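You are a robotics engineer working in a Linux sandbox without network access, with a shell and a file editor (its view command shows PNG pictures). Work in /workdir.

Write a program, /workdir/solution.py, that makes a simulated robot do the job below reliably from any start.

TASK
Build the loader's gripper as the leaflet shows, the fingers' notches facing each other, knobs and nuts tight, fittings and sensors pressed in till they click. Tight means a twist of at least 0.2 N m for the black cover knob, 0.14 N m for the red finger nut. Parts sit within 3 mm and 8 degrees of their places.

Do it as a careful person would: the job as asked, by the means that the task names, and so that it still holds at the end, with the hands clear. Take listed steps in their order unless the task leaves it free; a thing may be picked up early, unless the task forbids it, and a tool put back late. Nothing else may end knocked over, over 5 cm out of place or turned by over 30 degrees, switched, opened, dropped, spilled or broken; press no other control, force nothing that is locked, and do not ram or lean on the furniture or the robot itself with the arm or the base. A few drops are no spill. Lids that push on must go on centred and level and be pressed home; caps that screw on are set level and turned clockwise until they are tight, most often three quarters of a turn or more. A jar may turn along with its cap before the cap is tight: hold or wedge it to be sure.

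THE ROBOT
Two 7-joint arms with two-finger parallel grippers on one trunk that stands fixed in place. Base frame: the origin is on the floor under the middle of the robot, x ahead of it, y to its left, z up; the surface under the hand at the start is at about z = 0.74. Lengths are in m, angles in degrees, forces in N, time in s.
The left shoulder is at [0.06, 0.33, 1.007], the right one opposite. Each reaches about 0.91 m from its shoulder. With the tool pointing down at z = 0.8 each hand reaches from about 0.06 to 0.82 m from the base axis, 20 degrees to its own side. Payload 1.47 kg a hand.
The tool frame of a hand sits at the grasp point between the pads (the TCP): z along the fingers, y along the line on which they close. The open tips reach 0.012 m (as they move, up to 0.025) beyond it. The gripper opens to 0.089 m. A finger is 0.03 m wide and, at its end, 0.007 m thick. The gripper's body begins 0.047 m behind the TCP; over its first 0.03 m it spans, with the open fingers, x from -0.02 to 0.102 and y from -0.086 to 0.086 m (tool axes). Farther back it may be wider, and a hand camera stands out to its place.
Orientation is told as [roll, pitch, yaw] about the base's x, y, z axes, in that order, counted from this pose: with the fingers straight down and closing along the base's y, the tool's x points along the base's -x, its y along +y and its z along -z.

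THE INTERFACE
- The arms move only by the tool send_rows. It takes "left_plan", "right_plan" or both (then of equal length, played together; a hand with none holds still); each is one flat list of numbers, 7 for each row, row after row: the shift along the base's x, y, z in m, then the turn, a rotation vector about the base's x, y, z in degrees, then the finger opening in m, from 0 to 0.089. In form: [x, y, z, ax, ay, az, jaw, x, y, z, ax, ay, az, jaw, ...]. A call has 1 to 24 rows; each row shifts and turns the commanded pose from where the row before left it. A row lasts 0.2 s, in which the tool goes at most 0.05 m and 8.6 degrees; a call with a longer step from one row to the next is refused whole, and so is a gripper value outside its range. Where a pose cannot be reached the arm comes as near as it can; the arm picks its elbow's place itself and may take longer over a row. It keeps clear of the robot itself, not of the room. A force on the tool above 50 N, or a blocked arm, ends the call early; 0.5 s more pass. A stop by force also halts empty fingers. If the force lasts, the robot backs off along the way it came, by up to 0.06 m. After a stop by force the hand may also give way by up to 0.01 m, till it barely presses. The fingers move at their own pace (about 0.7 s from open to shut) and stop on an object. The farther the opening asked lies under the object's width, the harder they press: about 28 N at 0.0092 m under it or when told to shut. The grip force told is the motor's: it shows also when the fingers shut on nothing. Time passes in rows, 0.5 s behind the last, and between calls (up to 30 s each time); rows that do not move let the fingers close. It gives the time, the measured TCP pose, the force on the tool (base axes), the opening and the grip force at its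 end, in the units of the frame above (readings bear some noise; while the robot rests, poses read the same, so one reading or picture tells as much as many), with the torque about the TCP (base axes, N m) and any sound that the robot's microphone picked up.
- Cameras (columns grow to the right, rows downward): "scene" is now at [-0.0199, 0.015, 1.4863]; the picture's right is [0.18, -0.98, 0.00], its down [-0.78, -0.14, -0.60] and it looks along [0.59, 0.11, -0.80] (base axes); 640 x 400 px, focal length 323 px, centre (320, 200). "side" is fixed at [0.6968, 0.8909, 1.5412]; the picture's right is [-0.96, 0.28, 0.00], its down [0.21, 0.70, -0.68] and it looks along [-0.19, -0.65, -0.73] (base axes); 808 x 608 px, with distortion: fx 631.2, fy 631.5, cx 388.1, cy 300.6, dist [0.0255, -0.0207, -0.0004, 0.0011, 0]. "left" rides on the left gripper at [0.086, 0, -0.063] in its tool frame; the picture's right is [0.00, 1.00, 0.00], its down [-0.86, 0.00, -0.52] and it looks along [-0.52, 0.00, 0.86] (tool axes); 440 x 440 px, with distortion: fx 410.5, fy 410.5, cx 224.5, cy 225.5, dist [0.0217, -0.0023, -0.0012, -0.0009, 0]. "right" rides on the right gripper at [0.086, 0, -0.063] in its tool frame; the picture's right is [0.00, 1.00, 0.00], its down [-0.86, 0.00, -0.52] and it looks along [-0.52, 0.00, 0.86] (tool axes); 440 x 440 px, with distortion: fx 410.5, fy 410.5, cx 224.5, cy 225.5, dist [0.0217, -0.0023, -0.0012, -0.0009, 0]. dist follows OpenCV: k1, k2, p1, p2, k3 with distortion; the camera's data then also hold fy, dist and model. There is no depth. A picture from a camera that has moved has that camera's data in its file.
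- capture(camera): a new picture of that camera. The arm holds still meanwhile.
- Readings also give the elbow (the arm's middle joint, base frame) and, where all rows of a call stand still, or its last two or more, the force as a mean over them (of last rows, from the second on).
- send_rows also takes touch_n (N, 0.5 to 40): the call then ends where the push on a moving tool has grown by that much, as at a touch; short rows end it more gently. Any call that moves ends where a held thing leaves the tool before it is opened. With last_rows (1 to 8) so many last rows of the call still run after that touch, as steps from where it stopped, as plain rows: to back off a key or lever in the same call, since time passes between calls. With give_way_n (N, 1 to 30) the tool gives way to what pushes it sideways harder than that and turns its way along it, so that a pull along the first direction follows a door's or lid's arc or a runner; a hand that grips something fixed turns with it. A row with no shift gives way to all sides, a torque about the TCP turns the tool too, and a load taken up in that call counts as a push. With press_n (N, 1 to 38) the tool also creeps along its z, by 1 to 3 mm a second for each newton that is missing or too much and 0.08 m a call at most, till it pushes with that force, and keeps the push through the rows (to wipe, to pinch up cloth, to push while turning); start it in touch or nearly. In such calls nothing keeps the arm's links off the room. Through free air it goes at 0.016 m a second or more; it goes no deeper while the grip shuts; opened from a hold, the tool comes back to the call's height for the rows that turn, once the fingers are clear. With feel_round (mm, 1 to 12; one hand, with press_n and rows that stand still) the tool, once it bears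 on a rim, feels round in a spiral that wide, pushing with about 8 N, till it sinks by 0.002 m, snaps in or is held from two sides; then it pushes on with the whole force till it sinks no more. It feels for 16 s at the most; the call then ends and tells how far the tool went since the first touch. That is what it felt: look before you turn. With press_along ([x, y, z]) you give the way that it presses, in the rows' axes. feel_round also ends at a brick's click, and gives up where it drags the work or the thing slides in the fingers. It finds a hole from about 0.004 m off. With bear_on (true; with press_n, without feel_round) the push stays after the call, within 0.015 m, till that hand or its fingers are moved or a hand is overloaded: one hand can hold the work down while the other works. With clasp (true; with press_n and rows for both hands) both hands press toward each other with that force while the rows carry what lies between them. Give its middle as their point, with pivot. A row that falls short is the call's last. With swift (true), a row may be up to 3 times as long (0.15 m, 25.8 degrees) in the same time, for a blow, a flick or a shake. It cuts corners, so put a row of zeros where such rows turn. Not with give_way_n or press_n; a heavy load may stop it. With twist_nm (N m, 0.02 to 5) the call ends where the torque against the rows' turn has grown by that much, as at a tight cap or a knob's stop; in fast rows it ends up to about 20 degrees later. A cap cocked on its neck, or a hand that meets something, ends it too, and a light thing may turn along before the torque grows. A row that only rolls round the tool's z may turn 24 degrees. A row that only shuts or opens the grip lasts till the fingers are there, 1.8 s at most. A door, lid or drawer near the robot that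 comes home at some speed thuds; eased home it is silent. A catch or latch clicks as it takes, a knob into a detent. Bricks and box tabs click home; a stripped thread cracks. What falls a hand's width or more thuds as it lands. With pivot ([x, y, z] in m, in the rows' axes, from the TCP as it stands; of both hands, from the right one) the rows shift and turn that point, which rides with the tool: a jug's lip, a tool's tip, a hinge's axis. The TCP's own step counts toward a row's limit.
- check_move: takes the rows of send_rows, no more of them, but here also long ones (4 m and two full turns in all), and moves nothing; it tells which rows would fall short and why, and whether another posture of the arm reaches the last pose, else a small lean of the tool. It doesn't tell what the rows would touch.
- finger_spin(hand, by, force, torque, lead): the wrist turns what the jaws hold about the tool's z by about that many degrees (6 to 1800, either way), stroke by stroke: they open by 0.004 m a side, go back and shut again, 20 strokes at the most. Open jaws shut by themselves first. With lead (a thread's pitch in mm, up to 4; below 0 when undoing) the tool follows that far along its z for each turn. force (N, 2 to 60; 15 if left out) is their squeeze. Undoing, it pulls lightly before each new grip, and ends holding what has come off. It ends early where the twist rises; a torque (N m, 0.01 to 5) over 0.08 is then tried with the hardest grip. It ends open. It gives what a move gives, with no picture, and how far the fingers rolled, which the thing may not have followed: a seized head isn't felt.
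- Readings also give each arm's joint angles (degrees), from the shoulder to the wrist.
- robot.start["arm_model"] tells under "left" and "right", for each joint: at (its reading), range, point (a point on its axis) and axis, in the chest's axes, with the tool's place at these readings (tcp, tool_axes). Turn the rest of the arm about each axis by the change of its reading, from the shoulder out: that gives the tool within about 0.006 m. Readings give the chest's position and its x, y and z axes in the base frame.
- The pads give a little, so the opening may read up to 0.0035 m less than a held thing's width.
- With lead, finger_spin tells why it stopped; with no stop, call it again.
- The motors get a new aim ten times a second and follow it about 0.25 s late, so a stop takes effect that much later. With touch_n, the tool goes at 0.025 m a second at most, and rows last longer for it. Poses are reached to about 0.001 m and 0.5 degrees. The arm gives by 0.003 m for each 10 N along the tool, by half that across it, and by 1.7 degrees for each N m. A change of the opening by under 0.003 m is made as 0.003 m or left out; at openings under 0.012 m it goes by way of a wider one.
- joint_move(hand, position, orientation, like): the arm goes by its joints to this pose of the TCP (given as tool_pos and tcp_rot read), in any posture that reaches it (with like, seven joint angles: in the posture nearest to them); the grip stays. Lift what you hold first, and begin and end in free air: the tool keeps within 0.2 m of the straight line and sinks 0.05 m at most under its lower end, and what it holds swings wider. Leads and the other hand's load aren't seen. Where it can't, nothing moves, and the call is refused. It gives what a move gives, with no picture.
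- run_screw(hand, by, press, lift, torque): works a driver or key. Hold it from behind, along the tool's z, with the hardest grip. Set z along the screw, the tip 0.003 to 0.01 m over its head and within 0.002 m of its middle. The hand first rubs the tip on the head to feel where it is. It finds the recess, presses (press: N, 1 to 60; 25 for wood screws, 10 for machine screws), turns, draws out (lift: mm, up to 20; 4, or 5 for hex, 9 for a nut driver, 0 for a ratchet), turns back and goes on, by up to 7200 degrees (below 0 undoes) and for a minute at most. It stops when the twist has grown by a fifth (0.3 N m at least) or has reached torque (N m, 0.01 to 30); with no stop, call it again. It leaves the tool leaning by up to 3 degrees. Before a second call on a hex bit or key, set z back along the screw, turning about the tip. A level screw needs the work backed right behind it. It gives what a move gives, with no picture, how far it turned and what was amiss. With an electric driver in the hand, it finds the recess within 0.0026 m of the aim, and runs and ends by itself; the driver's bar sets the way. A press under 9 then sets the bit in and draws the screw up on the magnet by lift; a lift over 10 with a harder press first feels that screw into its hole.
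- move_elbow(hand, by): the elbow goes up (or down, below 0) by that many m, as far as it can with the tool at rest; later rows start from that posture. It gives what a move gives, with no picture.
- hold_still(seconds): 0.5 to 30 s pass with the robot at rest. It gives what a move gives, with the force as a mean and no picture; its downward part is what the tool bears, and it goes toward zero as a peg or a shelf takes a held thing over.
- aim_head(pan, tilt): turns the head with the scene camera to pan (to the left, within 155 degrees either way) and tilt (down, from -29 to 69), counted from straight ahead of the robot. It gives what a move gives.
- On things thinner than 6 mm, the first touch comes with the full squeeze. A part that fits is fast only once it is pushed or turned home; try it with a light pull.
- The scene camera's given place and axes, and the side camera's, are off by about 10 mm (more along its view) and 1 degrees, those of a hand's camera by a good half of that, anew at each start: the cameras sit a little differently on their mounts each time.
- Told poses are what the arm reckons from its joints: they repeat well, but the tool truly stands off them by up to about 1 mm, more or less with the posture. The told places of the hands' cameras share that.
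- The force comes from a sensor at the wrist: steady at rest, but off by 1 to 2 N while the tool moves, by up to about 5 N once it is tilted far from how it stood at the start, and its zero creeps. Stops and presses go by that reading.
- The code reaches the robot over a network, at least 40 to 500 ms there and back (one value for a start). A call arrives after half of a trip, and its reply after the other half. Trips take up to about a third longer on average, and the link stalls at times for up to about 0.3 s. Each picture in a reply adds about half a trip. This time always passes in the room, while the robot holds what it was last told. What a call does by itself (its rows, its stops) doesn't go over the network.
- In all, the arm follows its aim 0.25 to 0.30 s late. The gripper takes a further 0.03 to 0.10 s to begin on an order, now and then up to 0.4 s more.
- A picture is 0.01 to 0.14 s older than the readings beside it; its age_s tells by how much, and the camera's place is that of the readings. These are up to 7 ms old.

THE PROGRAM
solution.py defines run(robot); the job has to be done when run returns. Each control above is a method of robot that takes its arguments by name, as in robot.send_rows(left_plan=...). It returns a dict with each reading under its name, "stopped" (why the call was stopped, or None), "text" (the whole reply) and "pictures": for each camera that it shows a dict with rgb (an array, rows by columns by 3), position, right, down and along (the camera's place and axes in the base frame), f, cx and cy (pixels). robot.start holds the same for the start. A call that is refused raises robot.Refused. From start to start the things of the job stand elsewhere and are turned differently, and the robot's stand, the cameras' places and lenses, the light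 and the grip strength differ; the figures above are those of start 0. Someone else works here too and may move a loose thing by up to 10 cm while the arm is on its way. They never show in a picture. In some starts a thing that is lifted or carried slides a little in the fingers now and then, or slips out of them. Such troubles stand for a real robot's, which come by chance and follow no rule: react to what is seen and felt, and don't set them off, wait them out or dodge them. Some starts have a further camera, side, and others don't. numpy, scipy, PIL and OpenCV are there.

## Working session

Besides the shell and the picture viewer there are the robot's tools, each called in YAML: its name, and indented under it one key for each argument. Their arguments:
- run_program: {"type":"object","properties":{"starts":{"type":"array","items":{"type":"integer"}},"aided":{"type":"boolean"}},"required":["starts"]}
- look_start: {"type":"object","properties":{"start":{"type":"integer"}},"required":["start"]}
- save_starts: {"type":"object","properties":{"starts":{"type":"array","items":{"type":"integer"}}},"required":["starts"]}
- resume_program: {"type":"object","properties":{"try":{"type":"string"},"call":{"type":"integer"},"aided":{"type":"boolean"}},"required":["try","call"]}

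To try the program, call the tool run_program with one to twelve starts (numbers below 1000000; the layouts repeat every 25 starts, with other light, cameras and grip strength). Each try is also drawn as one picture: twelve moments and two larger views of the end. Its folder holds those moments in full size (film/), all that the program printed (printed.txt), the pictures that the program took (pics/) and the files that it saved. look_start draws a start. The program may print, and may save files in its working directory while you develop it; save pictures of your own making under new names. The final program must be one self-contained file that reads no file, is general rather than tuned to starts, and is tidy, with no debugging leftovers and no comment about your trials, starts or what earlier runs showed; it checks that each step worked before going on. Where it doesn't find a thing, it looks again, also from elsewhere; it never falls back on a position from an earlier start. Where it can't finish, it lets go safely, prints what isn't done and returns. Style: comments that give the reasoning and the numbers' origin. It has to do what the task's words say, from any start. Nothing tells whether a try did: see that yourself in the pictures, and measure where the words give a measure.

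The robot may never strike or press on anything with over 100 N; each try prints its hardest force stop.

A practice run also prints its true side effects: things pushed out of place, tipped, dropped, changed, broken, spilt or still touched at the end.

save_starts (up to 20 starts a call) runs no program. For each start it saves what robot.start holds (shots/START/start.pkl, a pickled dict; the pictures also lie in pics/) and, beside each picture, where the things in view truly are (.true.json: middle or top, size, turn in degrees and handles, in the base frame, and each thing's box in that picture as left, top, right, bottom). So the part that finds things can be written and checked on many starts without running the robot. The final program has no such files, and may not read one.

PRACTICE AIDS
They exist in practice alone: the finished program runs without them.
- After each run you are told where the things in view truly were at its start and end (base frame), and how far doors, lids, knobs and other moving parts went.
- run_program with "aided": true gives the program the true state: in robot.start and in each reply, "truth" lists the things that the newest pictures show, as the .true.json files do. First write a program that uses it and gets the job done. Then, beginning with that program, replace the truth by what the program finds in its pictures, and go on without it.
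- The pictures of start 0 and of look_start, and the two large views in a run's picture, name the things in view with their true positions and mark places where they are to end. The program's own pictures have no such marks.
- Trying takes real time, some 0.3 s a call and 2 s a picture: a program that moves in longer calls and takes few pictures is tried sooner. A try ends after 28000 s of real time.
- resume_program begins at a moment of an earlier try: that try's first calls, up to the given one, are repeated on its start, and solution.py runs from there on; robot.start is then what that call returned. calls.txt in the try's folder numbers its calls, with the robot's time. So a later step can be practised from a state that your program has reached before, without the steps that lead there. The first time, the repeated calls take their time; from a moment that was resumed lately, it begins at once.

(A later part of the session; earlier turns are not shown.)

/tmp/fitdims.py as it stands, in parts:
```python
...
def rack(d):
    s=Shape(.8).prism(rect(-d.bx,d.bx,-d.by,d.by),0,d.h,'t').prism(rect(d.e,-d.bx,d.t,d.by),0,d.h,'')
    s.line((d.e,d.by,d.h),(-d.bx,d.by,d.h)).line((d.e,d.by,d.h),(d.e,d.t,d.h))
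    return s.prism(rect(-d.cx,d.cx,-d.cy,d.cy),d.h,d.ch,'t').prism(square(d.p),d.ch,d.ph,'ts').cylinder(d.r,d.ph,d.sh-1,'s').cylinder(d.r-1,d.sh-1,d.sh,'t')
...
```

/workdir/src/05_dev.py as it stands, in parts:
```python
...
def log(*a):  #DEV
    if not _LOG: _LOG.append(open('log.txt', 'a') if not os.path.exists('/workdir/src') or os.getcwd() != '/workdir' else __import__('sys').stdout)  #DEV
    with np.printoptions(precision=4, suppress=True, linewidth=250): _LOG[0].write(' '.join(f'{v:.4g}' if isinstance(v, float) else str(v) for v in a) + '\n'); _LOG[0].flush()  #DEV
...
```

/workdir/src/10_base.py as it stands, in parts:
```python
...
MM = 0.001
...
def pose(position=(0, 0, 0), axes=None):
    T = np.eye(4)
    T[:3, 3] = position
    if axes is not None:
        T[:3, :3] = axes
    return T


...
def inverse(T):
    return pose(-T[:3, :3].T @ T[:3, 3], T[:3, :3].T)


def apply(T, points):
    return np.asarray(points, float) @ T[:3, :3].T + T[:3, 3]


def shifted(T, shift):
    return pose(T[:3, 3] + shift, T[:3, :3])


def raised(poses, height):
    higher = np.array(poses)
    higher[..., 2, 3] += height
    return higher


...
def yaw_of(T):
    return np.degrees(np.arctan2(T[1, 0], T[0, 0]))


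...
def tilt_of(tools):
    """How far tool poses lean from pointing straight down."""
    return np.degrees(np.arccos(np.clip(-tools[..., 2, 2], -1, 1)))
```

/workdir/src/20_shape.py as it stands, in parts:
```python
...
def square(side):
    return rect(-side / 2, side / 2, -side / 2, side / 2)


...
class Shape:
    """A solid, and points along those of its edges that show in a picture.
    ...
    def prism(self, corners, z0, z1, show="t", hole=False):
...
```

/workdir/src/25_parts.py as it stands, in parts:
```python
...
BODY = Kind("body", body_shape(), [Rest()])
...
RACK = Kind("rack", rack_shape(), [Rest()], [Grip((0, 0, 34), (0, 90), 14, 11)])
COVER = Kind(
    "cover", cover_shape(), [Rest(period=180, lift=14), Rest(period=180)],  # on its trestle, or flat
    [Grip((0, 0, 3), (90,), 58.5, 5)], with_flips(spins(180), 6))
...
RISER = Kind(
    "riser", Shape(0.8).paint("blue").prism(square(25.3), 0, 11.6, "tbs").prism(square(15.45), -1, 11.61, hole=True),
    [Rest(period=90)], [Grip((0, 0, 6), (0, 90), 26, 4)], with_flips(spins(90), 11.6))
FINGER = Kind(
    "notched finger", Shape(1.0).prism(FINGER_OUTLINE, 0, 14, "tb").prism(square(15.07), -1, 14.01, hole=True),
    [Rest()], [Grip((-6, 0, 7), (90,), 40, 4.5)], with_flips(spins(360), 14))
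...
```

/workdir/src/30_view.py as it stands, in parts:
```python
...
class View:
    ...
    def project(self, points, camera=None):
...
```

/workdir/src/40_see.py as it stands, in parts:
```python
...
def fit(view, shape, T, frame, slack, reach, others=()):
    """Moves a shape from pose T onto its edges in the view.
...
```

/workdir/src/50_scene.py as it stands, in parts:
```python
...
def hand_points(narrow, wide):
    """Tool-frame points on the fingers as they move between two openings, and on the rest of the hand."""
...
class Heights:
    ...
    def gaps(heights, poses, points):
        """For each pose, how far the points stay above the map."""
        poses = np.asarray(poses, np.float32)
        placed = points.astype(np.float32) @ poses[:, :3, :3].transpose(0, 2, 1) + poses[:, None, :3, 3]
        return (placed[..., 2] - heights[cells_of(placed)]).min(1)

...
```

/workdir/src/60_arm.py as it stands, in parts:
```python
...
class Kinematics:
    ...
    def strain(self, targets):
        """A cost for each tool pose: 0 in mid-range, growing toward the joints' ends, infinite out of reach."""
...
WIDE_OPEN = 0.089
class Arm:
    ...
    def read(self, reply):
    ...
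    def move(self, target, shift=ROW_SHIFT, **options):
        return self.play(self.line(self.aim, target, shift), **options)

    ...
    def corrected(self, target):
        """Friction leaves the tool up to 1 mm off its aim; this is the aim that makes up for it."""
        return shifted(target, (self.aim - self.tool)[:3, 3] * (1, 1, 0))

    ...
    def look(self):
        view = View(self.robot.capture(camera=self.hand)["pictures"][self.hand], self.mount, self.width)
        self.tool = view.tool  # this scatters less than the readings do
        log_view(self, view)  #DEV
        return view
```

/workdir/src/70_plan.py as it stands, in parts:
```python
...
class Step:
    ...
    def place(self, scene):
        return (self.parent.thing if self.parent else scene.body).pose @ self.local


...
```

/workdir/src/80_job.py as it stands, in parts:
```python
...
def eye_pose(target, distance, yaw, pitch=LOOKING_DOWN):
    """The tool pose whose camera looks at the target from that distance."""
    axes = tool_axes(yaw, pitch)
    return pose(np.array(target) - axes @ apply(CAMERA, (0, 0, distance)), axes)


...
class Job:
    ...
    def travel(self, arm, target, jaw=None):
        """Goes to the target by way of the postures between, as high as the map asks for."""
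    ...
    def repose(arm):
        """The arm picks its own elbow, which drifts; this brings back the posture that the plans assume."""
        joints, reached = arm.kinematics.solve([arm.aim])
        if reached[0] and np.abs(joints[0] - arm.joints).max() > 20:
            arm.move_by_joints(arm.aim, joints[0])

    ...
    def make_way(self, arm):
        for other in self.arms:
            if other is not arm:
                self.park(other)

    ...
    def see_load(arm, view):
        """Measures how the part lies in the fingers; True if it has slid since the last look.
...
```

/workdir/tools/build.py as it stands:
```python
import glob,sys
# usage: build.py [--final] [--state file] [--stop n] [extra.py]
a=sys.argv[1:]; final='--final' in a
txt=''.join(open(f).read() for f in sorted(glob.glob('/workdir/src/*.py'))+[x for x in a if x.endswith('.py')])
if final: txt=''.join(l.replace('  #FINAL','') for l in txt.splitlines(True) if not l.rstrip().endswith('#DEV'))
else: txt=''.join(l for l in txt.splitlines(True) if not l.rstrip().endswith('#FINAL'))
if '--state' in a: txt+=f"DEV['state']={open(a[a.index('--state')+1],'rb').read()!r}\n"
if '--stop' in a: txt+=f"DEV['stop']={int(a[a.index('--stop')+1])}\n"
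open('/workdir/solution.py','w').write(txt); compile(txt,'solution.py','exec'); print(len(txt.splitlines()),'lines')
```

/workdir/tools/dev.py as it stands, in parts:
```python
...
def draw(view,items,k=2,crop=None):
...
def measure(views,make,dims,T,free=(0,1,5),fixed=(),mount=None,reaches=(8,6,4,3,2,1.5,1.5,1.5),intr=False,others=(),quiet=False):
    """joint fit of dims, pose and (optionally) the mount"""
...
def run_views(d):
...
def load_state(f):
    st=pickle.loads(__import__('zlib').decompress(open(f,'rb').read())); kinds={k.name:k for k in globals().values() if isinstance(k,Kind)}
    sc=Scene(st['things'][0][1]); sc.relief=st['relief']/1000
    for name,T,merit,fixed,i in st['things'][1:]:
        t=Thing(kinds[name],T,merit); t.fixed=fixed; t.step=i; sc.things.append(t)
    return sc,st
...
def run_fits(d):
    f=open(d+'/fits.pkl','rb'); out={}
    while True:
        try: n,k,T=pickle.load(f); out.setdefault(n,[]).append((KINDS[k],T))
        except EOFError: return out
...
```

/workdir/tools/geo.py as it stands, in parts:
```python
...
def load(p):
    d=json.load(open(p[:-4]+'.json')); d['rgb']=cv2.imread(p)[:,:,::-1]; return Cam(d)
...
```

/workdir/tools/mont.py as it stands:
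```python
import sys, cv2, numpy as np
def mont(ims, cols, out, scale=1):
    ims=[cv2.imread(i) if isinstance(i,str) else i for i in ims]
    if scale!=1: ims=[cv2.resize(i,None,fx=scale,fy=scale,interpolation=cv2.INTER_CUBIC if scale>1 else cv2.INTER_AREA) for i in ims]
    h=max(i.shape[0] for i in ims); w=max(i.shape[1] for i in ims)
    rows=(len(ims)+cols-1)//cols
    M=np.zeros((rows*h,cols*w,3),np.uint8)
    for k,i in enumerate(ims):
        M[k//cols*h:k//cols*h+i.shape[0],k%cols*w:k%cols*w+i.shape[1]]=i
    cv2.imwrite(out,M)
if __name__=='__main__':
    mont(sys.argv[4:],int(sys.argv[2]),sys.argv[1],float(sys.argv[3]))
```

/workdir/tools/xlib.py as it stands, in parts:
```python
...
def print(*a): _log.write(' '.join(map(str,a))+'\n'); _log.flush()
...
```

View /workdir/v/a.png

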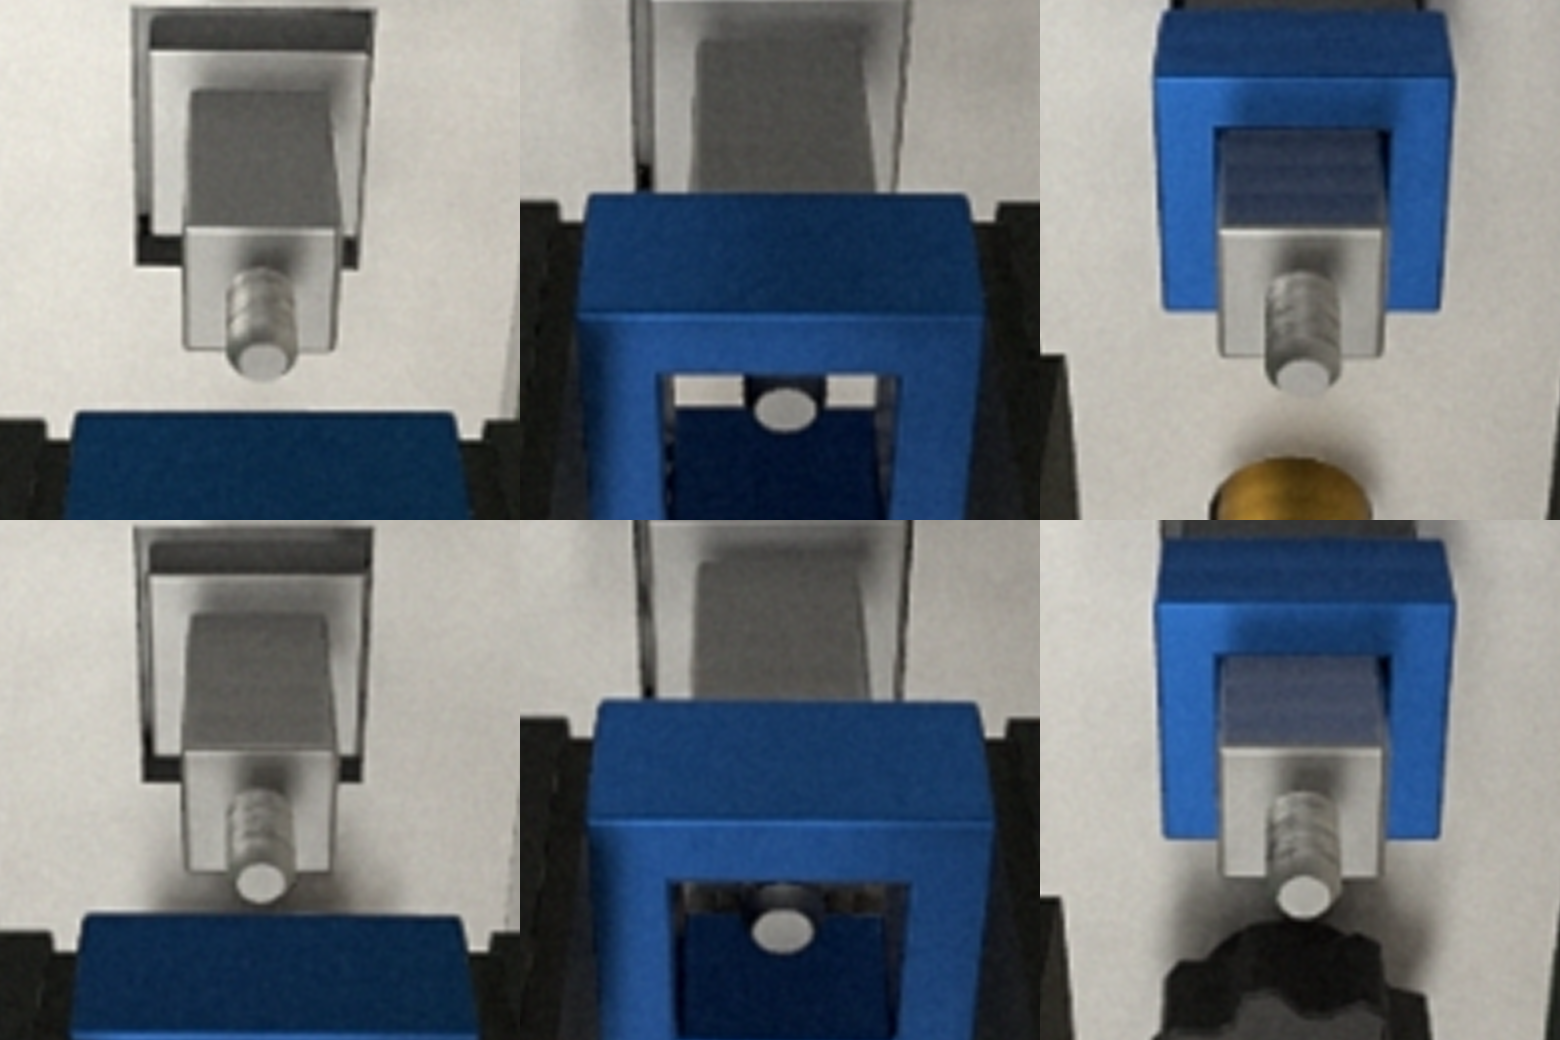

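```bash
cd /workdir && mkdir -p exp && cat > exp/probe.py <<'E'

_lower = Job.lower_in
def probe_lower(self, arm, step, tool):
    arm.move(raised(tool, step.mouth + 3 * MM), 5 * MM)
    self.see_load(arm, arm.look())
    end = arm.corrected(tool)
    for dx, dy in [(0, 0), (-.7, 0), (.7, 0), (-1.4, 0), (1.4, 0), (-2.1, 0), (2.1, 0), (-2.8, 0), (2.8, 0), (-4, 0), (0, .7), (0, -.7), (0, 1.4), (0, -1.4), (0, 2.1), (0, -2.1), (0, 3)]:
        at = shifted(end, tool[:3, :3] @ (dx * MM, dy * MM, 0))
        arm.move(raised(at, step.mouth + 2 * MM), 2 * MM)
        v = arm.look(); t0 = arm.tool
        stop = arm.move(raised(at, step.mouth - 7 * MM), 0.5 * MM, touch_n=2)
        h = arm.tool[2, 3] - tool[2, 3]
        F = None
        if stop:
            arm.move(raised(arm.aim, -2 * MM), 1 * MM); F = arm.force @ tool[:3, :3]
        log("PROBE", step.name, dx, dy, "real", ((t0 - tool)[:3, 3] @ tool[:3, :3] * 1000)[:2].round(2), stop, round(h * 1000, 2), F, arm.moment @ tool[:3, :3], round((arm.tool[2, 3] - tool[2, 3]) * 1000, 2))
        arm.move(raised(at, step.mouth + 2 * MM), 2 * MM)
    return _lower(self, arm, step, tool)
Job.lower_in = probe_lower
_mount = Job.mount
def orbit(self, arm, target):
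    heights = self.scene.heights(); pts = np.concatenate(hand_points(WIDE_OPEN, WIDE_OPEN))[::2]
    for yaw in (90, 135, 180, 225, 270):
        for pitch in (-10, 25):
            T = eye_pose(target, 0.17, yaw, pitch)
            if np.isfinite(arm.kinematics.strain([T])[0]) and heights.gaps(heights.wide, [T], pts)[0] > 0.005:
                self.travel(arm, T, WIDE_OPEN); self.repose(arm); arm.look(); log("ORBIT", yaw, pitch)
def mount(self, step):
    if step.name == "left riser":
        self.make_way(self.arms[1]); orbit(self, self.arms[1], apply(step.place(self.scene), (0, 0, 0.02)))
    if step.name == "right riser": Job.lower_in = _lower
    if step.name == "left notched finger": Job.lower_in = probe_lower
    _mount(self, step)
    if step.name == "left riser":
        self.make_way(self.arms[1]); orbit(self, self.arms[1], apply(step.place(self.scene), (0, 0, 0.02)))
Job.mount = mount
E
python3 tools/build.py --state runs/016_start10/state6.z --stop 9 exp/probe.py
```

```text
1823 lines
```

resume_program:
  try: "016_start10"
  call: 257

```text
start 10: the program ran to its end; ended at 867 s after 264 calls; force stops 0; side effects: none; picture: runs/017_start10/film.png
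truly, at the start (base frame, m): brass pinion middle [0.731, -0.025, 0.754], turned 63.0 degrees; slotted cover middle [0.725, 0.206, 0.757], turned -90.0 degrees; rack slide middle [0.454, 0.228, 0.767], turned -73.0 degrees; blue riser block middle [0.72, -0.075, 0.746], turned -98.0 degrees; notched finger middle [0.438, -0.095, 0.747], turned 35.0 degrees; rack slide middle [0.555, 0.124, 0.767], turned 7.0 degrees; blue riser block middle [0.731, -0.474, 0.746], turned 163.0 degrees; notched finger middle [0.556, -0.43, 0.747], turned -104.0 degrees; black cover knob middle [0.651, 0.124, 0.748], turned -51.0 degrees; red finger nut middle [0.608, -0.522, 0.748], turned -108.0 degrees; brass air fitting middle [0.422, -0.325, 0.748], turned -118.0 degrees; orange jaw sensor middle [0.642, -0.283, 0.748], turned 97.0 degrees; black cover knob middle [0.485, -0.001, 0.748], turned -135.0 degrees; red finger nut middle [0.375, -0.232, 0.748], turned -84.0 degrees; brass air fitting middle [0.497, -0.204, 0.748], turned -144.0 degrees; orange jaw sensor middle [0.721, -0.183, 0.748], turned 80.0 degrees
truly, at the end (base frame, m): brass pinion middle [0.62, -0.05, 0.79], turned 63.0 degrees; slotted cover middle [0.62, -0.05, 0.791], turned -90.0 degrees; rack slide middle [0.62, -0.037, 0.803], turned 90.0 degrees; blue riser block middle [0.62, -0.001, 0.801], turned 0.0 degrees; notched finger middle [0.62, -0.012, 0.814], turned 90.0 degrees; rack slide middle [0.62, -0.066, 0.803], turned -90.0 degrees; blue riser block middle [0.621, -0.103, 0.801], turned -90.0 degrees; notched finger middle [0.556, -0.43, 0.747], turned -104.0 degrees; black cover knob middle [0.62, 0.048, 0.802], turned -54.0 degrees; red finger nut middle [0.608, -0.522, 0.748], turned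 -108.0 degrees; brass air fitting middle [0.422, -0.325, 0.748], turned -118.0 degrees; orange jaw sensor middle [0.642, -0.283, 0.748], turned 97.0 degrees; black cover knob middle [0.62, -0.148, 0.802], turned -129.0 degrees; red finger nut middle [0.375, -0.232, 0.748], turned -84.0 degrees; brass air fitting middle [0.497, -0.204, 0.748], turned -144.0 degrees; orange jaw sensor middle [0.721, -0.183, 0.748], turned 80.0 degrees
dev stop
```

```bash
cd /workdir && grep -e PROBE -e ORBIT -e STEP -e ' rack ' -e ' left \[' -e felt runs/017_start10/log.txt | grep -v seen | sed -E 's/ +/ /g'
```

```text
STEP 6 left riser at #1 call 257 real 361
ORBIT 90 -10
ORBIT 135 -10
ORBIT 135 25
ORBIT 180 -10
ORBIT 180 25
ORBIT 225 25
ORBIT 270 -10
ORBIT 270 25
 rack [ 0.5531 -0.1291 0. ] (np.float64(0.8554379009148271), 169)
PROBE left riser 0 0 real [ 0.06 -0.38] True 23.5 [-1.4954 -1.0043 -2.9009] [ 0.03 0.02 -0.02] 23.3
PROBE left riser -0.7 0 real [-0.32 -0.6 ] True 22.9 [-0.4001 -0.4 0.1999] [-0.04 0.04 -0.0201] 20.2
PROBE left riser 0.7 0 real [ 0.28 -0.49] True 23.3 [-2.1941 -1.3056 -3.7015] [ 0.04 -0.01 -0.0299] 23.2
PROBE left riser -1.4 0 real [-1.45 -1.29] False 17.7 None [-0.02 0.01 -0.02] 17.7
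PROBE left riser 1.4 0 real [ 1.44 -1.47] True 25 [-0.6957 -0.9036 -2.6999] [ 0.06 -0.02 -0.0099] 25
PROBE left riser -2.1 0 real [-2.41 0.28] True 23.8 [ 0.4037 -0.5027 -2.3988] [ 0.02 0.1 -0.0101] 23.3
PROBE left riser 2.1 0 real [ 1.22 -0.48] True 24.9 [-0.6952 -1.104 -2.9996] [ 0.01 -0.03 -0.0099] 24.9
PROBE left riser -2.8 0 real [-3.75 -0.37] True 23.1 [ 0.1047 -1.2035 -2.8984] [0.05 0.01 0.0001] 23
PROBE left riser 2.8 0 real [ 1.99 -0.61] True 24.9 [-1.0959 -0.8037 -2.6006] [ 0.05 0.01 -0.0099] 24.9
PROBE left riser -4 0 real [-5.06 0.19] True 24.6 [-0.1972 0.7972 -2.2013] [ 0.02 0.05 -0.01] 24.5
PROBE left riser 0 0.7 real [-0.98 -0.49] True 23.9 [-1.5962 -0.5038 -2.5017] [ 0.03 0.01 -0.03] 23.8
PROBE left riser 0 -0.7 real [ 0.13 -1.47] True 24.4 [-1.5964 -0.4037 -2.4018] [ 0.06 -0.01 -0.0199] 24.2
PROBE left riser 0 1.4 real [-0.56 1.1 ] True 24.2 [-0.8955 -1.6036 -2.5993] [ 0.03 -0.01 -0.0199] 24.2
PROBE left riser 0 -1.4 real [-0.37 -1.27] True 23.3 [-0.997 0.1968 -2.2017] [-0.0299 -0.06 -0.02 ] 23.1
PROBE left riser 0 2.1 real [0.39 0.89] True 24.4 [-1.0953 -1.504 -2.7997] [ 0.05 0.05 -0.03] 24.2
PROBE left riser 0 -2.1 real [-0.65 -1.72] True 22.5 [-0.3006 0.4002 0.2991] [ 0.02 0.04 -0.02] 20.4
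PROBE left riser 0 3 real [-0.55 2.11] True 24.8 [-1.0959 -1.0036 -2.5003] [ 0.03 0.07 -0.02] 24.7
 left [ 0.4072 -0.7723 23.9005]
 felt [ 0.2072 -3.2723 -0.3995]
 rack [-1.0623 -0.1886 -0. ] (np.float64(0.7835736847523093), 95)
ORBIT 90 -10
ORBIT 135 -10
ORBIT 135 25
ORBIT 180 -10
ORBIT 180 25
ORBIT 225 25
ORBIT 270 -10
ORBIT 270 25
STEP 7 right riser at #142 call 398 real 554
 rack [-0.1909 -0.1313 0. ] (np.float64(0.8575689570450552), 168)
 left [ 1.0061 -0.408 0.1679]
 rack [-0.3234 0.2109 -0. ] (np.float64(0.8733380728202378), 91)
STEP 8 left notched finger at #161 call 417 real 589
 rack [-0.0043 -0.1086 -0. ] (np.float64(0.7830302072734278), 95)
PROBE left notched finger 0 0 real [ 0.37 -0.43] False 5.19 None [-0.0301 0.0799 -0.0202] 5.19
PROBE left notched finger -0.7 0 real [-0.02 -0.52] False 5.09 None [-0.0101 0.08 -0.0102] 5.09
PROBE left notched finger 0.7 0 real [0.63 0.17] True 11.49 [-1.7944 0.0931 -2.1051] [-0.0199 -0.0101 -0.02 ] 11.29
PROBE left notched finger -1.4 0 real [ 0.56 -0.04] False 5.79 None [-0.03 0.0299 -0.0201] 5.79
PROBE left notched finger 1.4 0 real [ 2.96 -0.1 ] True 11.69 [-1.793 -0.5073 -2.3039] [-0.01 -0.01 -0.01] 11.49
PROBE left notched finger -2.1 0 real [-0.12 -0.43] True 13.09 [ 0.9047 -0.6015 -1.3963] [-0.0801 0.1199 -0.0105] 12.09
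PROBE left notched finger 2.1 0 real [3. 0.21] True 13.19 [ 0.6058 -0.1034 -2.0982] [ 0.03 0.02 -0.01] 13.19
PROBE left notched finger -2.8 0 real [-2.4 -0.12] True 12.49 [ 1.1044 -0.2014 -1.4966] [-0.0101 0.0999 -0.0202] 11.19
PROBE left notched finger 2.8 0 real [2.45 0.23] True 13.29 [-0.9911 -1.1069 -2.7005] [ 0.04 -0.0099 0.0001] 13.19
PROBE left notched finger -4 0 real [-3.04 -0.47] True 12.09 [ 1.1043 -0.0016 -1.597 ] [-0.0402 0.1399 -0.0104] 11.29
PROBE left notched finger 0 0.7 real [-0.3 0.17] True 13.09 [-0.8912 -1.2066 -2.6 ] [ 0.02 0.03 -0.02] 13.09
PROBE left notched finger 0 -0.7 real [ 1.25 -0.42] True 13.29 [ 0.3061 -0.3038 -2.0986] [-0.0401 0.0899 -0.0103] 13.19
PROBE left notched finger 0 1.4 real [-0.03 0.86] True 13.39 [-0.9907 -1.0073 -2.9007] [ 0.05 0.0401 -0.0099] 13.29
PROBE left notched finger 0 -1.4 real [ 1.12 -1.18] True 13.19 [-1.2909 -1.2074 -2.7011] [-0.0101 0.06 -0.0101] 13.19
PROBE left notched finger 0 2.1 real [0.82 1.94] True 13.29 [-1.2904 -1.2078 -2.9011] [-0.0001 0.07 -0.0001] 13.29
PROBE left notched finger 0 -2.1 real [ 0.72 -2.02] True 13.29 [-0.9904 -1.2073 -2.9003] [-0.01 0.04 -0.0101] 13.29
PROBE left notched finger 0 3 real [-0.07 2.78] True 13.09 [-1.2904 -1.2078 -2.9011] [ 0.0199 0.06 -0.0101] 13.09
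 left [ 0.6143 -0.8075 13.4871]
 felt [-0.2857 -3.5075 0.0871]
 rack [-0.5402 0.8698 0. ] (np.float64(0.6052361596797207), 77)
STEP 9 right notched finger at #265 call 521 real 752
```

```bash
cd /workdir && cat > /tmp/a.py <<'E'
exec(open('tools/dev.py').read())
import re
d='runs/017_start10'
vs={v.number:v for v in run_views(d)}
L=open(d+'/log.txt').read().split('\n')
orb=[int(L[i-1].split()[0][1:]) for i,l in enumerate(L) if l.startswith('ORBIT')]
print(orb)
sc,st=load_state('runs/016_start10/state6.z')
body=sc.body.pose
cover=[t for t in sc.things if t.kind is COVER][0]; rack=[t for t in sc.things if t.kind is RACK and t.step==1][0]
others=[(t.kind.shape,t.pose) for t in sc.things if t.fixed and t is not sc.body]
ims=[]
for n in orb[:8]:
    v=vs[n]; fr=pose(rack.pose[:3,3])
    B=fit(v,BODY.shape,body,fr,(1,1,1,.2,.2,.3),2.5*MM,others); err=B@inverse(body)
    o=[(t.kind.shape,err@t.pose) for t in sc.things if t.fixed and t is not rack]
    T=fit(v,RACK.shape,err@rack.pose,fr,(1.5,1.5,0,0,0,.5),2*MM,o)
    print(n,round(yaw_of(v.tool)),round(float(tilt_of(v.tool))),'err',(apply(err,fr[:3,3])-fr[:3,3])*1000,'rack vs body',(inverse(B)@T)[:3,3]*1000,'abs',T[:3,3]*1000)
    c=v.project(apply(T,(0,0,.035)));k=4
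    im=draw(v,[(RACK.shape,T,o)],k)
    ims.append(cv2.getRectSubPix(im,(480,560),(float(c[0]*k),float(c[1]*k))))
cv2.imwrite('v/a.png',np.vstack([np.hstack(ims[:4]),np.hstack(ims[4:])]))
E
python3 /tmp/a.py
```

```text
[3, 5, 7, 9, 11, 13, 16, 18, 127, 129, 131, 133, 135, 137, 139, 142]
3 -90 10 err [-0.745  0.463  0.348] rack vs body [ 0.548 52.766 36.2  ] abs [619.797   3.851 776.572]
5 -45 10 err [-0.798  0.097  0.228] rack vs body [ 0.148 53.289 36.2  ] abs [619.345   4.009 776.452]
7 -44 25 err [-0.617  0.671  0.115] rack vs body [ 0.226 53.198 36.2  ] abs [619.604   4.491 776.339]
9 0 10 err [0.148 0.141 1.254] rack vs body [-0.153 53.161 36.201] abs [619.989   3.925 777.478]
11 0 25 err [-0.87  -0.016 -0.25 ] rack vs body [ 0.376 53.186 36.2  ] abs [619.501   3.793 775.974]
13 46 25 err [-0.595 -0.329 -0.198] rack vs body [ 0.408 53.082 36.2  ] abs [619.808   3.375 776.027]
16 90 10 err [-0.22   0.748 -0.401] rack vs body [ 0.356 52.932 36.198] abs [620.131   4.302 775.823]
18 90 25 err [-0.175 -0.088  0.117] rack vs body [ 0.475 52.86  36.2  ] abs [620.294   3.394 776.341]
```

View /workdir/v/a.png

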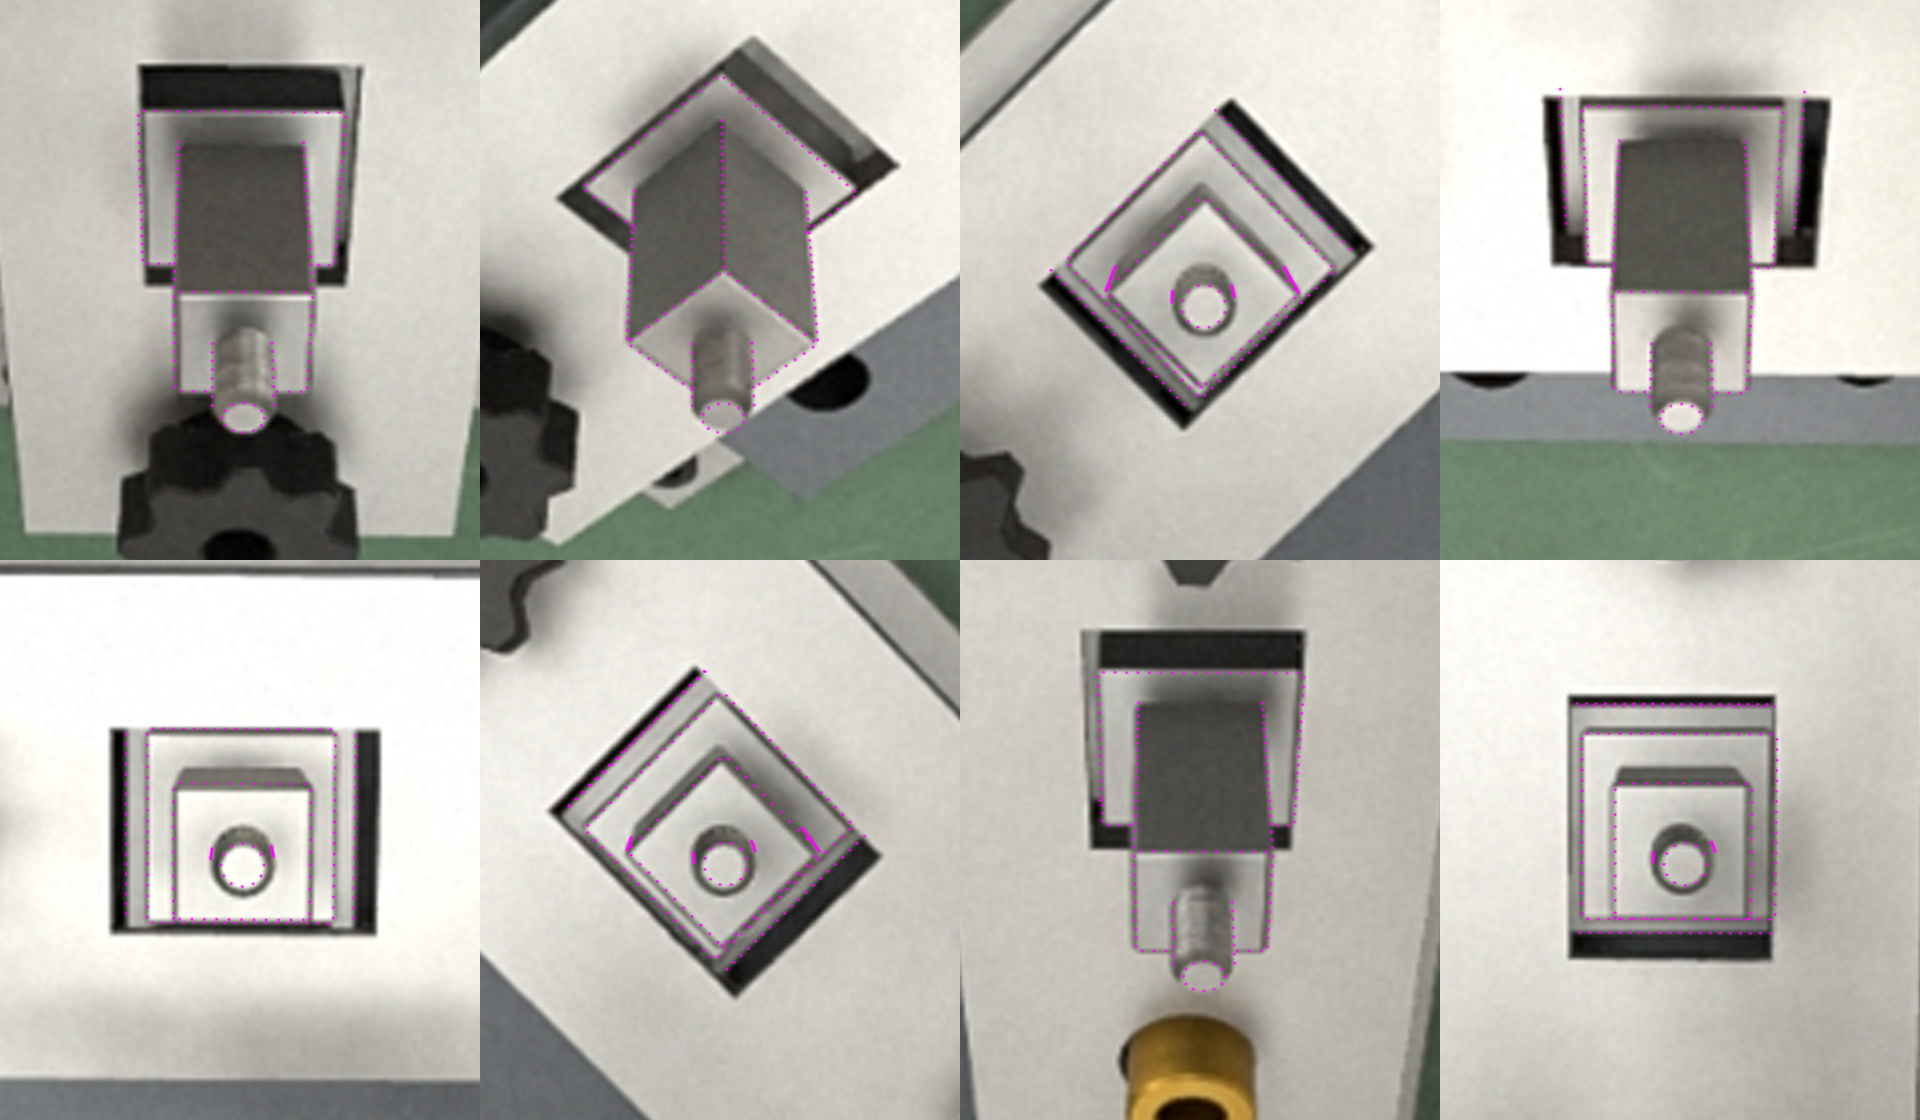

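```bash
cd /workdir && cat > /tmp/a.py <<'E'
exec(open('tools/dev.py').read())
d='runs/017_start10'
vs={v.number:v for v in run_views(d)}
orb=[127, 129, 131, 133, 135, 137, 139, 142]
sc,st=load_state(d+'/state7.z')
body=sc.body.pose
rack=[t for t in sc.things if t.kind is RACK and t.step==1][0]; riser=[t for t in sc.things if t.kind is RISER and t.fixed][0]
views=[]
for n in orb:
    v=vs[n]; fr=pose(rack.pose[:3,3])
    others=[(t.kind.shape,t.pose) for t in sc.things if t.fixed and t is not rack]
    T=fit(v,RACK.shape,rack.pose,fr,(2,2,0,0,0,.1),2.5*MM,others)
    # put the camera such that the rack is at its nominal pose
    v.pose=rack.pose@inverse(T)@v.pose; views.append(v)
    print(n,(T-rack.pose)[:3,3]*1000)
def make(D): return Shape(.8).prism(square(D.w),0,D.h,'ts').prism(square(D.hole),-1,D.h+.01,hole=True)
T0=rack.pose@pose((0,0,.0195))
dims,T,_,s=measure(views,make,dict(w=25.3,h=11.6,hole=15.45),T0,others=[(RACK.shape,rack.pose)],reaches=(4,3,2,1.5,1.5,1.5))
def make2(D): return Shape(.8).prism(square(D.w),D.b,D.h,'tbs').prism(square(D.hole),-1,D.h+.01,hole=True)
dims,T,_,s=measure(views,make2,dict(dims,b=0.),T,others=[(RACK.shape,rack.pose)],reaches=(3,2,1.5,1.5,1.5))
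ims=[]
for v in views:
    c=v.project(apply(T,(0,0,.01)));k=4
    ims.append(cv2.getRectSubPix(draw(v,[(s,T,[(RACK.shape,rack.pose)])],k),(480,480),(float(c[0]*k),float(c[1]*k))))
cv2.imwrite('v/a.png',np.vstack([np.hstack(ims[:4]),np.hstack(ims[4:])]))
# in-hand poses over all runs
for s_ in (2,5,6,8,9,10):
    dd=f'runs/016_start{s_}'; F=run_fits(dd); f=open(dd+'/views.pkl','rb'); R={}
    while True:
        try: r=pickle.load(f); R[r['n']]=r
        except EOFError: break
    for n in F:
        for k,T in F[n]:
            if k in (RISER,FINGER) and R[n]['width']<(0.028 if k is RISER else .042) and n-2 in F and n-1 not in F and False: pass
E
python3 /tmp/a.py
```

```text
127 [0.61  1.105 0.   ]
129 [-0.772  0.903  0.   ]
131 [0.516 0.099 0.   ]
133 [-0.245 -0.187  0.   ]
135 [-0.53   0.546  0.   ]
137 [-0.293 -0.52   0.   ]
139 [-0.171 -0.294  0.   ]
142 [-0.135 -0.429  0.   ]
{'w': 25.89, 'h': 11.94, 'hole': 15.43}
pose [620.802   2.283 795.724] 89.89 rms 0.33
{'w': 25.89, 'h': 11.94, 'hole': 15.44, 'b': 0.28}
pose [620.8     2.264 795.724] 89.88 rms 0.32
```

View /workdir/v/a.png

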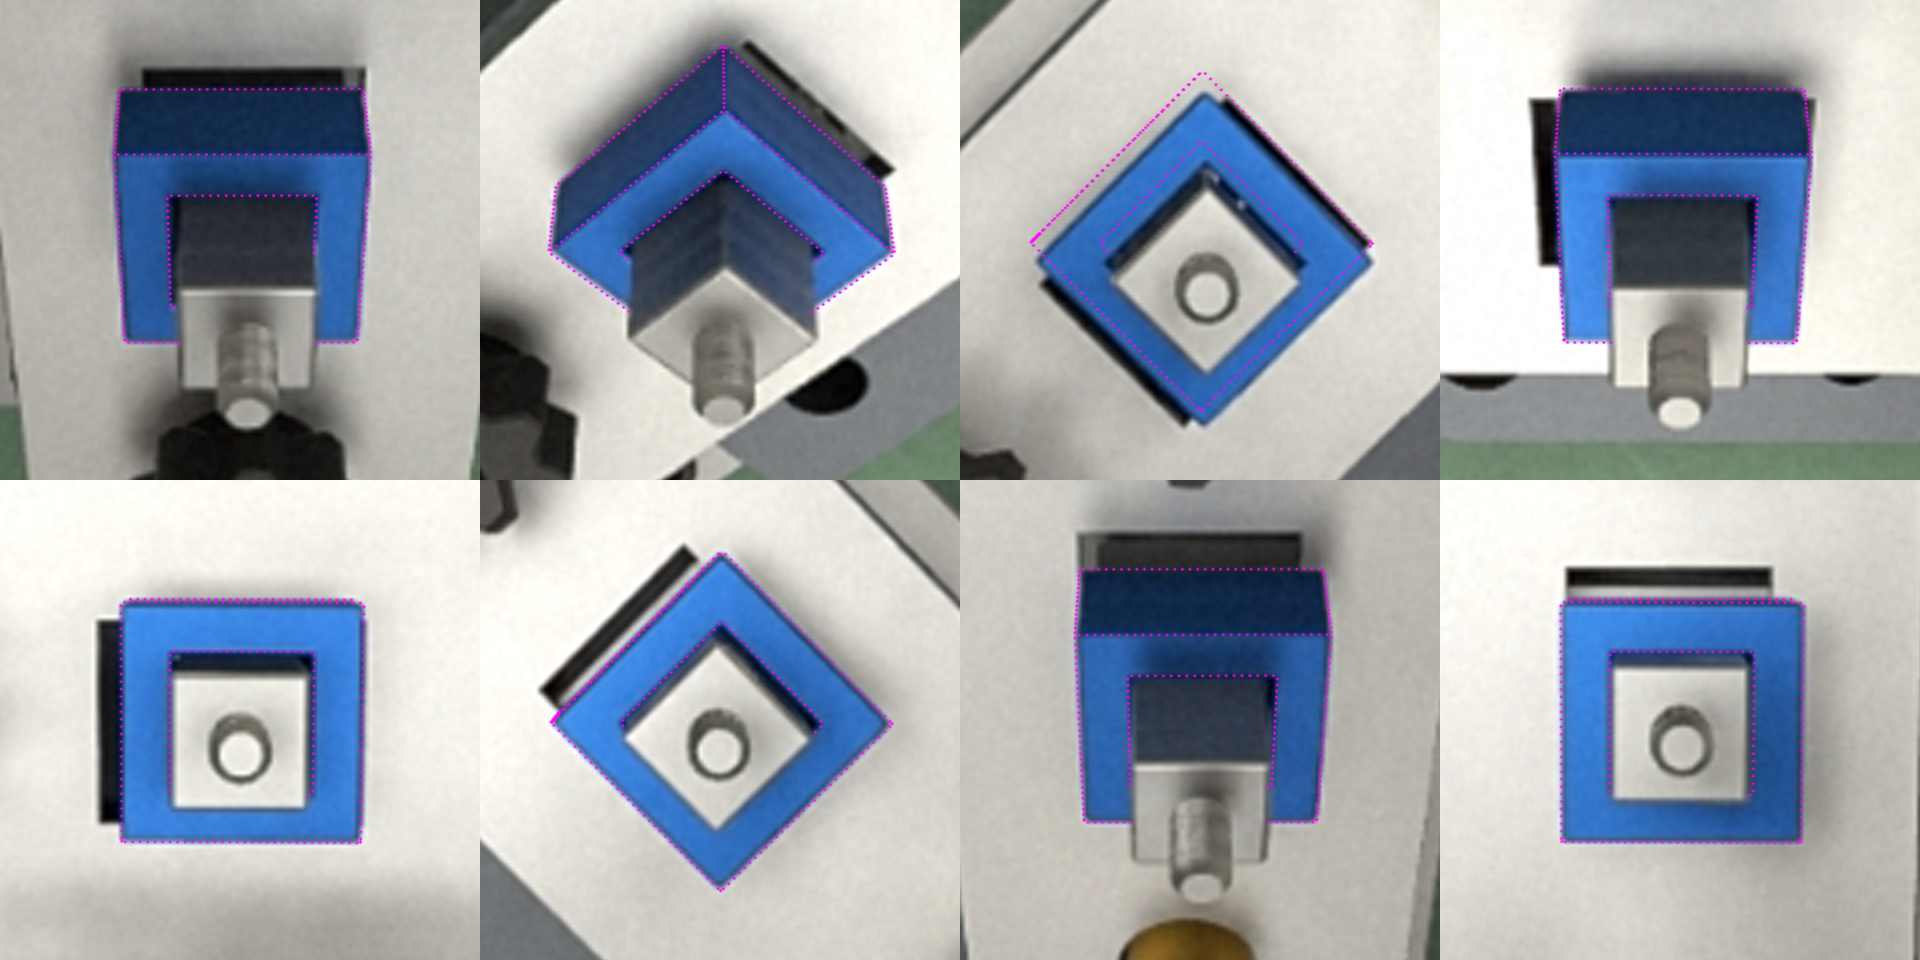

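```bash
cd /workdir && python3 -c "
import json
d=json.load(open('shots/0/pics/000_scene.true.json'))
print(type(d), d.keys() if isinstance(d,dict) else len(d))
for t in (d if isinstance(d,list) else d[list(d)[0]]): print(t)
" | cut -c1-300; ls start0 start0/pics pics | head -40
```

```text
<class 'dict'> dict_keys(['time_s', 'things'])
pics:

start0:
pics

start0/pics:
000_left.json
000_left.png
000_right.json
000_right.png
000_scene.json
000_scene.png
000_side.json
000_side.pngTraceback (most recent call last):
  File "<string>", line 5, in <module>
    for t in (d if isinstance(d,list) else d[list(d)[0]]): print(t)
              ^^^^^^^^^^^^^^^^^^^^^^^^^^^^^^^^^^^^^^^^^^
TypeError: 'float' object is not iterable
```

View /workdir/runs/016_start10/film.png

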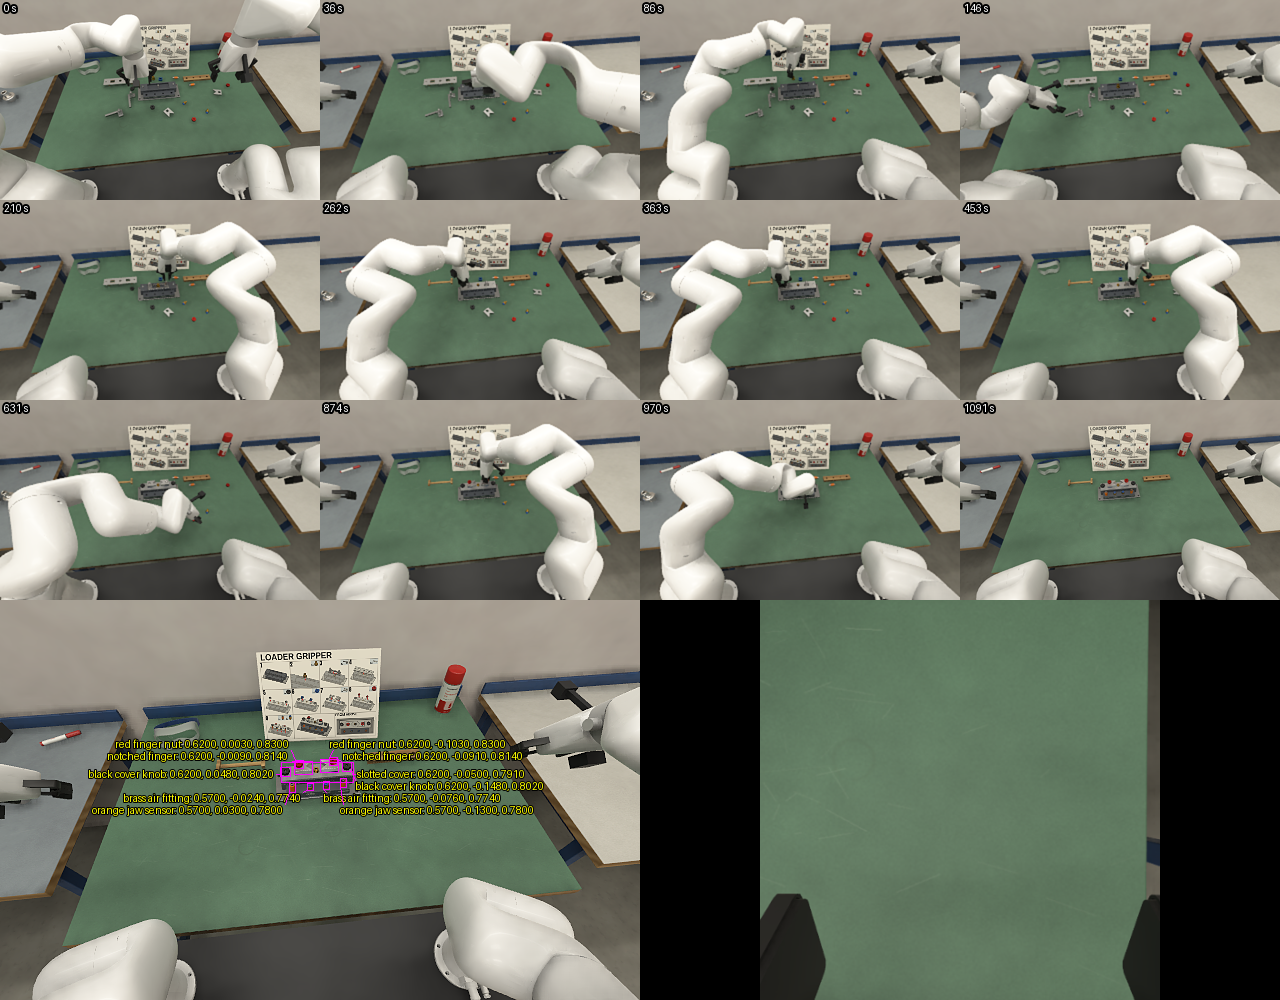

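```bash
cd /workdir && python3 -c "
import json
d=json.load(open('shots/0/pics/000_scene.true.json'))
for t in d['things']: print(t)
" | cut -c1-250
```

```text
{'name': 'brass pinion', 'centre': [0.397, 0.164, 0.754], 'size': [0.022, 0.022, 0.028], 'yaw': -151.0, 'tilt': 0, 'foot_top_z': [0.74, 0.768], 'box': [286, 233, 295, 245]}
{'name': 'slotted cover', 'centre': [0.666, 0.477, 0.757], 'size': [0.226, 0.058, 0.006], 'yaw': -81.0, 'tilt': 0, 'foot_top_z': [0.754, 0.76], 'box': [175, 145, 248, 159]}
{'name': 'rack slide', 'centre': [0.422, 0.56, 0.767], 'size': [0.102, 0.046, 0.055], 'yaw': 14.0, 'tilt': 0, 'foot_top_z': [0.74, 0.795], 'box': [140, 191, 167, 230]}
{'name': 'blue riser block', 'centre': [0.708, 0.131, 0.746], 'size': [0.026, 0.026, 0.012], 'yaw': 164.0, 'tilt': 0, 'foot_top_z': [0.74, 0.752], 'box': [316, 152, 327, 161]}
{'name': 'notched finger', 'centre': [0.432, 0.309, 0.747], 'size': [0.052, 0.04, 0.014], 'yaw': 8.0, 'tilt': 0, 'foot_top_z': [0.74, 0.754], 'box': [232, 212, 250, 230]}
{'name': 'rack slide', 'centre': [0.554, 0.594, 0.767], 'size': [0.102, 0.046, 0.055], 'yaw': -180.0, 'tilt': 0, 'foot_top_z': [0.74, 0.795], 'box': [149, 163, 178, 191]}
{'name': 'blue riser block', 'centre': [0.842, -0.212, 0.746], 'size': [0.026, 0.026, 0.012], 'yaw': -115.0, 'tilt': 0, 'foot_top_z': [0.74, 0.752]}
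{'name': 'notched finger', 'centre': [0.551, -0.307, 0.747], 'size': [0.052, 0.04, 0.014], 'yaw': -112.0, 'tilt': 0, 'foot_top_z': [0.74, 0.754], 'box': [458, 204, 482, 225]}
{'name': 'black cover knob', 'centre': [0.413, 0.458, 0.748], 'size': [0.027, 0.027, 0.016], 'yaw': -86.0, 'tilt': 0, 'foot_top_z': [0.74, 0.756], 'box': [180, 214, 193, 225]}
{'name': 'red finger nut', 'centre': [0.365, -0.057, 0.748], 'size': [0.024, 0.024, 0.016], 'yaw': 44.0, 'tilt': 0, 'foot_top_z': [0.74, 0.756], 'box': [369, 256, 380, 267]}
{'name': 'brass air fitting', 'centre': [0.695, 0.313, 0.748], 'size': [0.019, 0.016, 0.031], 'yaw': 27.0, 'tilt': 90, 'foot_top_z': [0.74, 0.756]}
{'name': 'orange jaw sensor', 'centre': [0.467, 0.173, 0.748], 'size': [0.017, 0.017, 0.043], 'yaw': 57.0, 'tilt': 90, 'foot_top_z': [0.74, 0.757], 'box': [286, 211, 299, 222]}
{'name': 'black cover knob', 'centre': [0.383, 0.226, 0.748], 'size': [0.027, 0.027, 0.016], 'yaw': -36.0, 'tilt': 0, 'foot_top_z': [0.74, 0.756], 'box': [260, 234, 272, 246]}
{'name': 'red finger nut', 'centre': [0.547, -0.16, 0.748], 'size': [0.024, 0.024, 0.016], 'yaw': 23.0, 'tilt': 0, 'foot_top_z': [0.74, 0.756], 'box': [411, 203, 421, 213]}
{'name': 'brass air fitting', 'centre': [0.757, 0.082, 0.748], 'size': [0.019, 0.016, 0.031], 'yaw': -164.0, 'tilt': 90, 'foot_top_z': [0.74, 0.756], 'box': [334, 144, 344, 150]}
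{'name': 'orange jaw sensor', 'centre': [0.591, -0.047, 0.748], 'size': [0.017, 0.017, 0.043], 'yaw': -92.0, 'tilt': 90, 'foot_top_z': [0.74, 0.757], 'box': [368, 188, 383, 195]}
```

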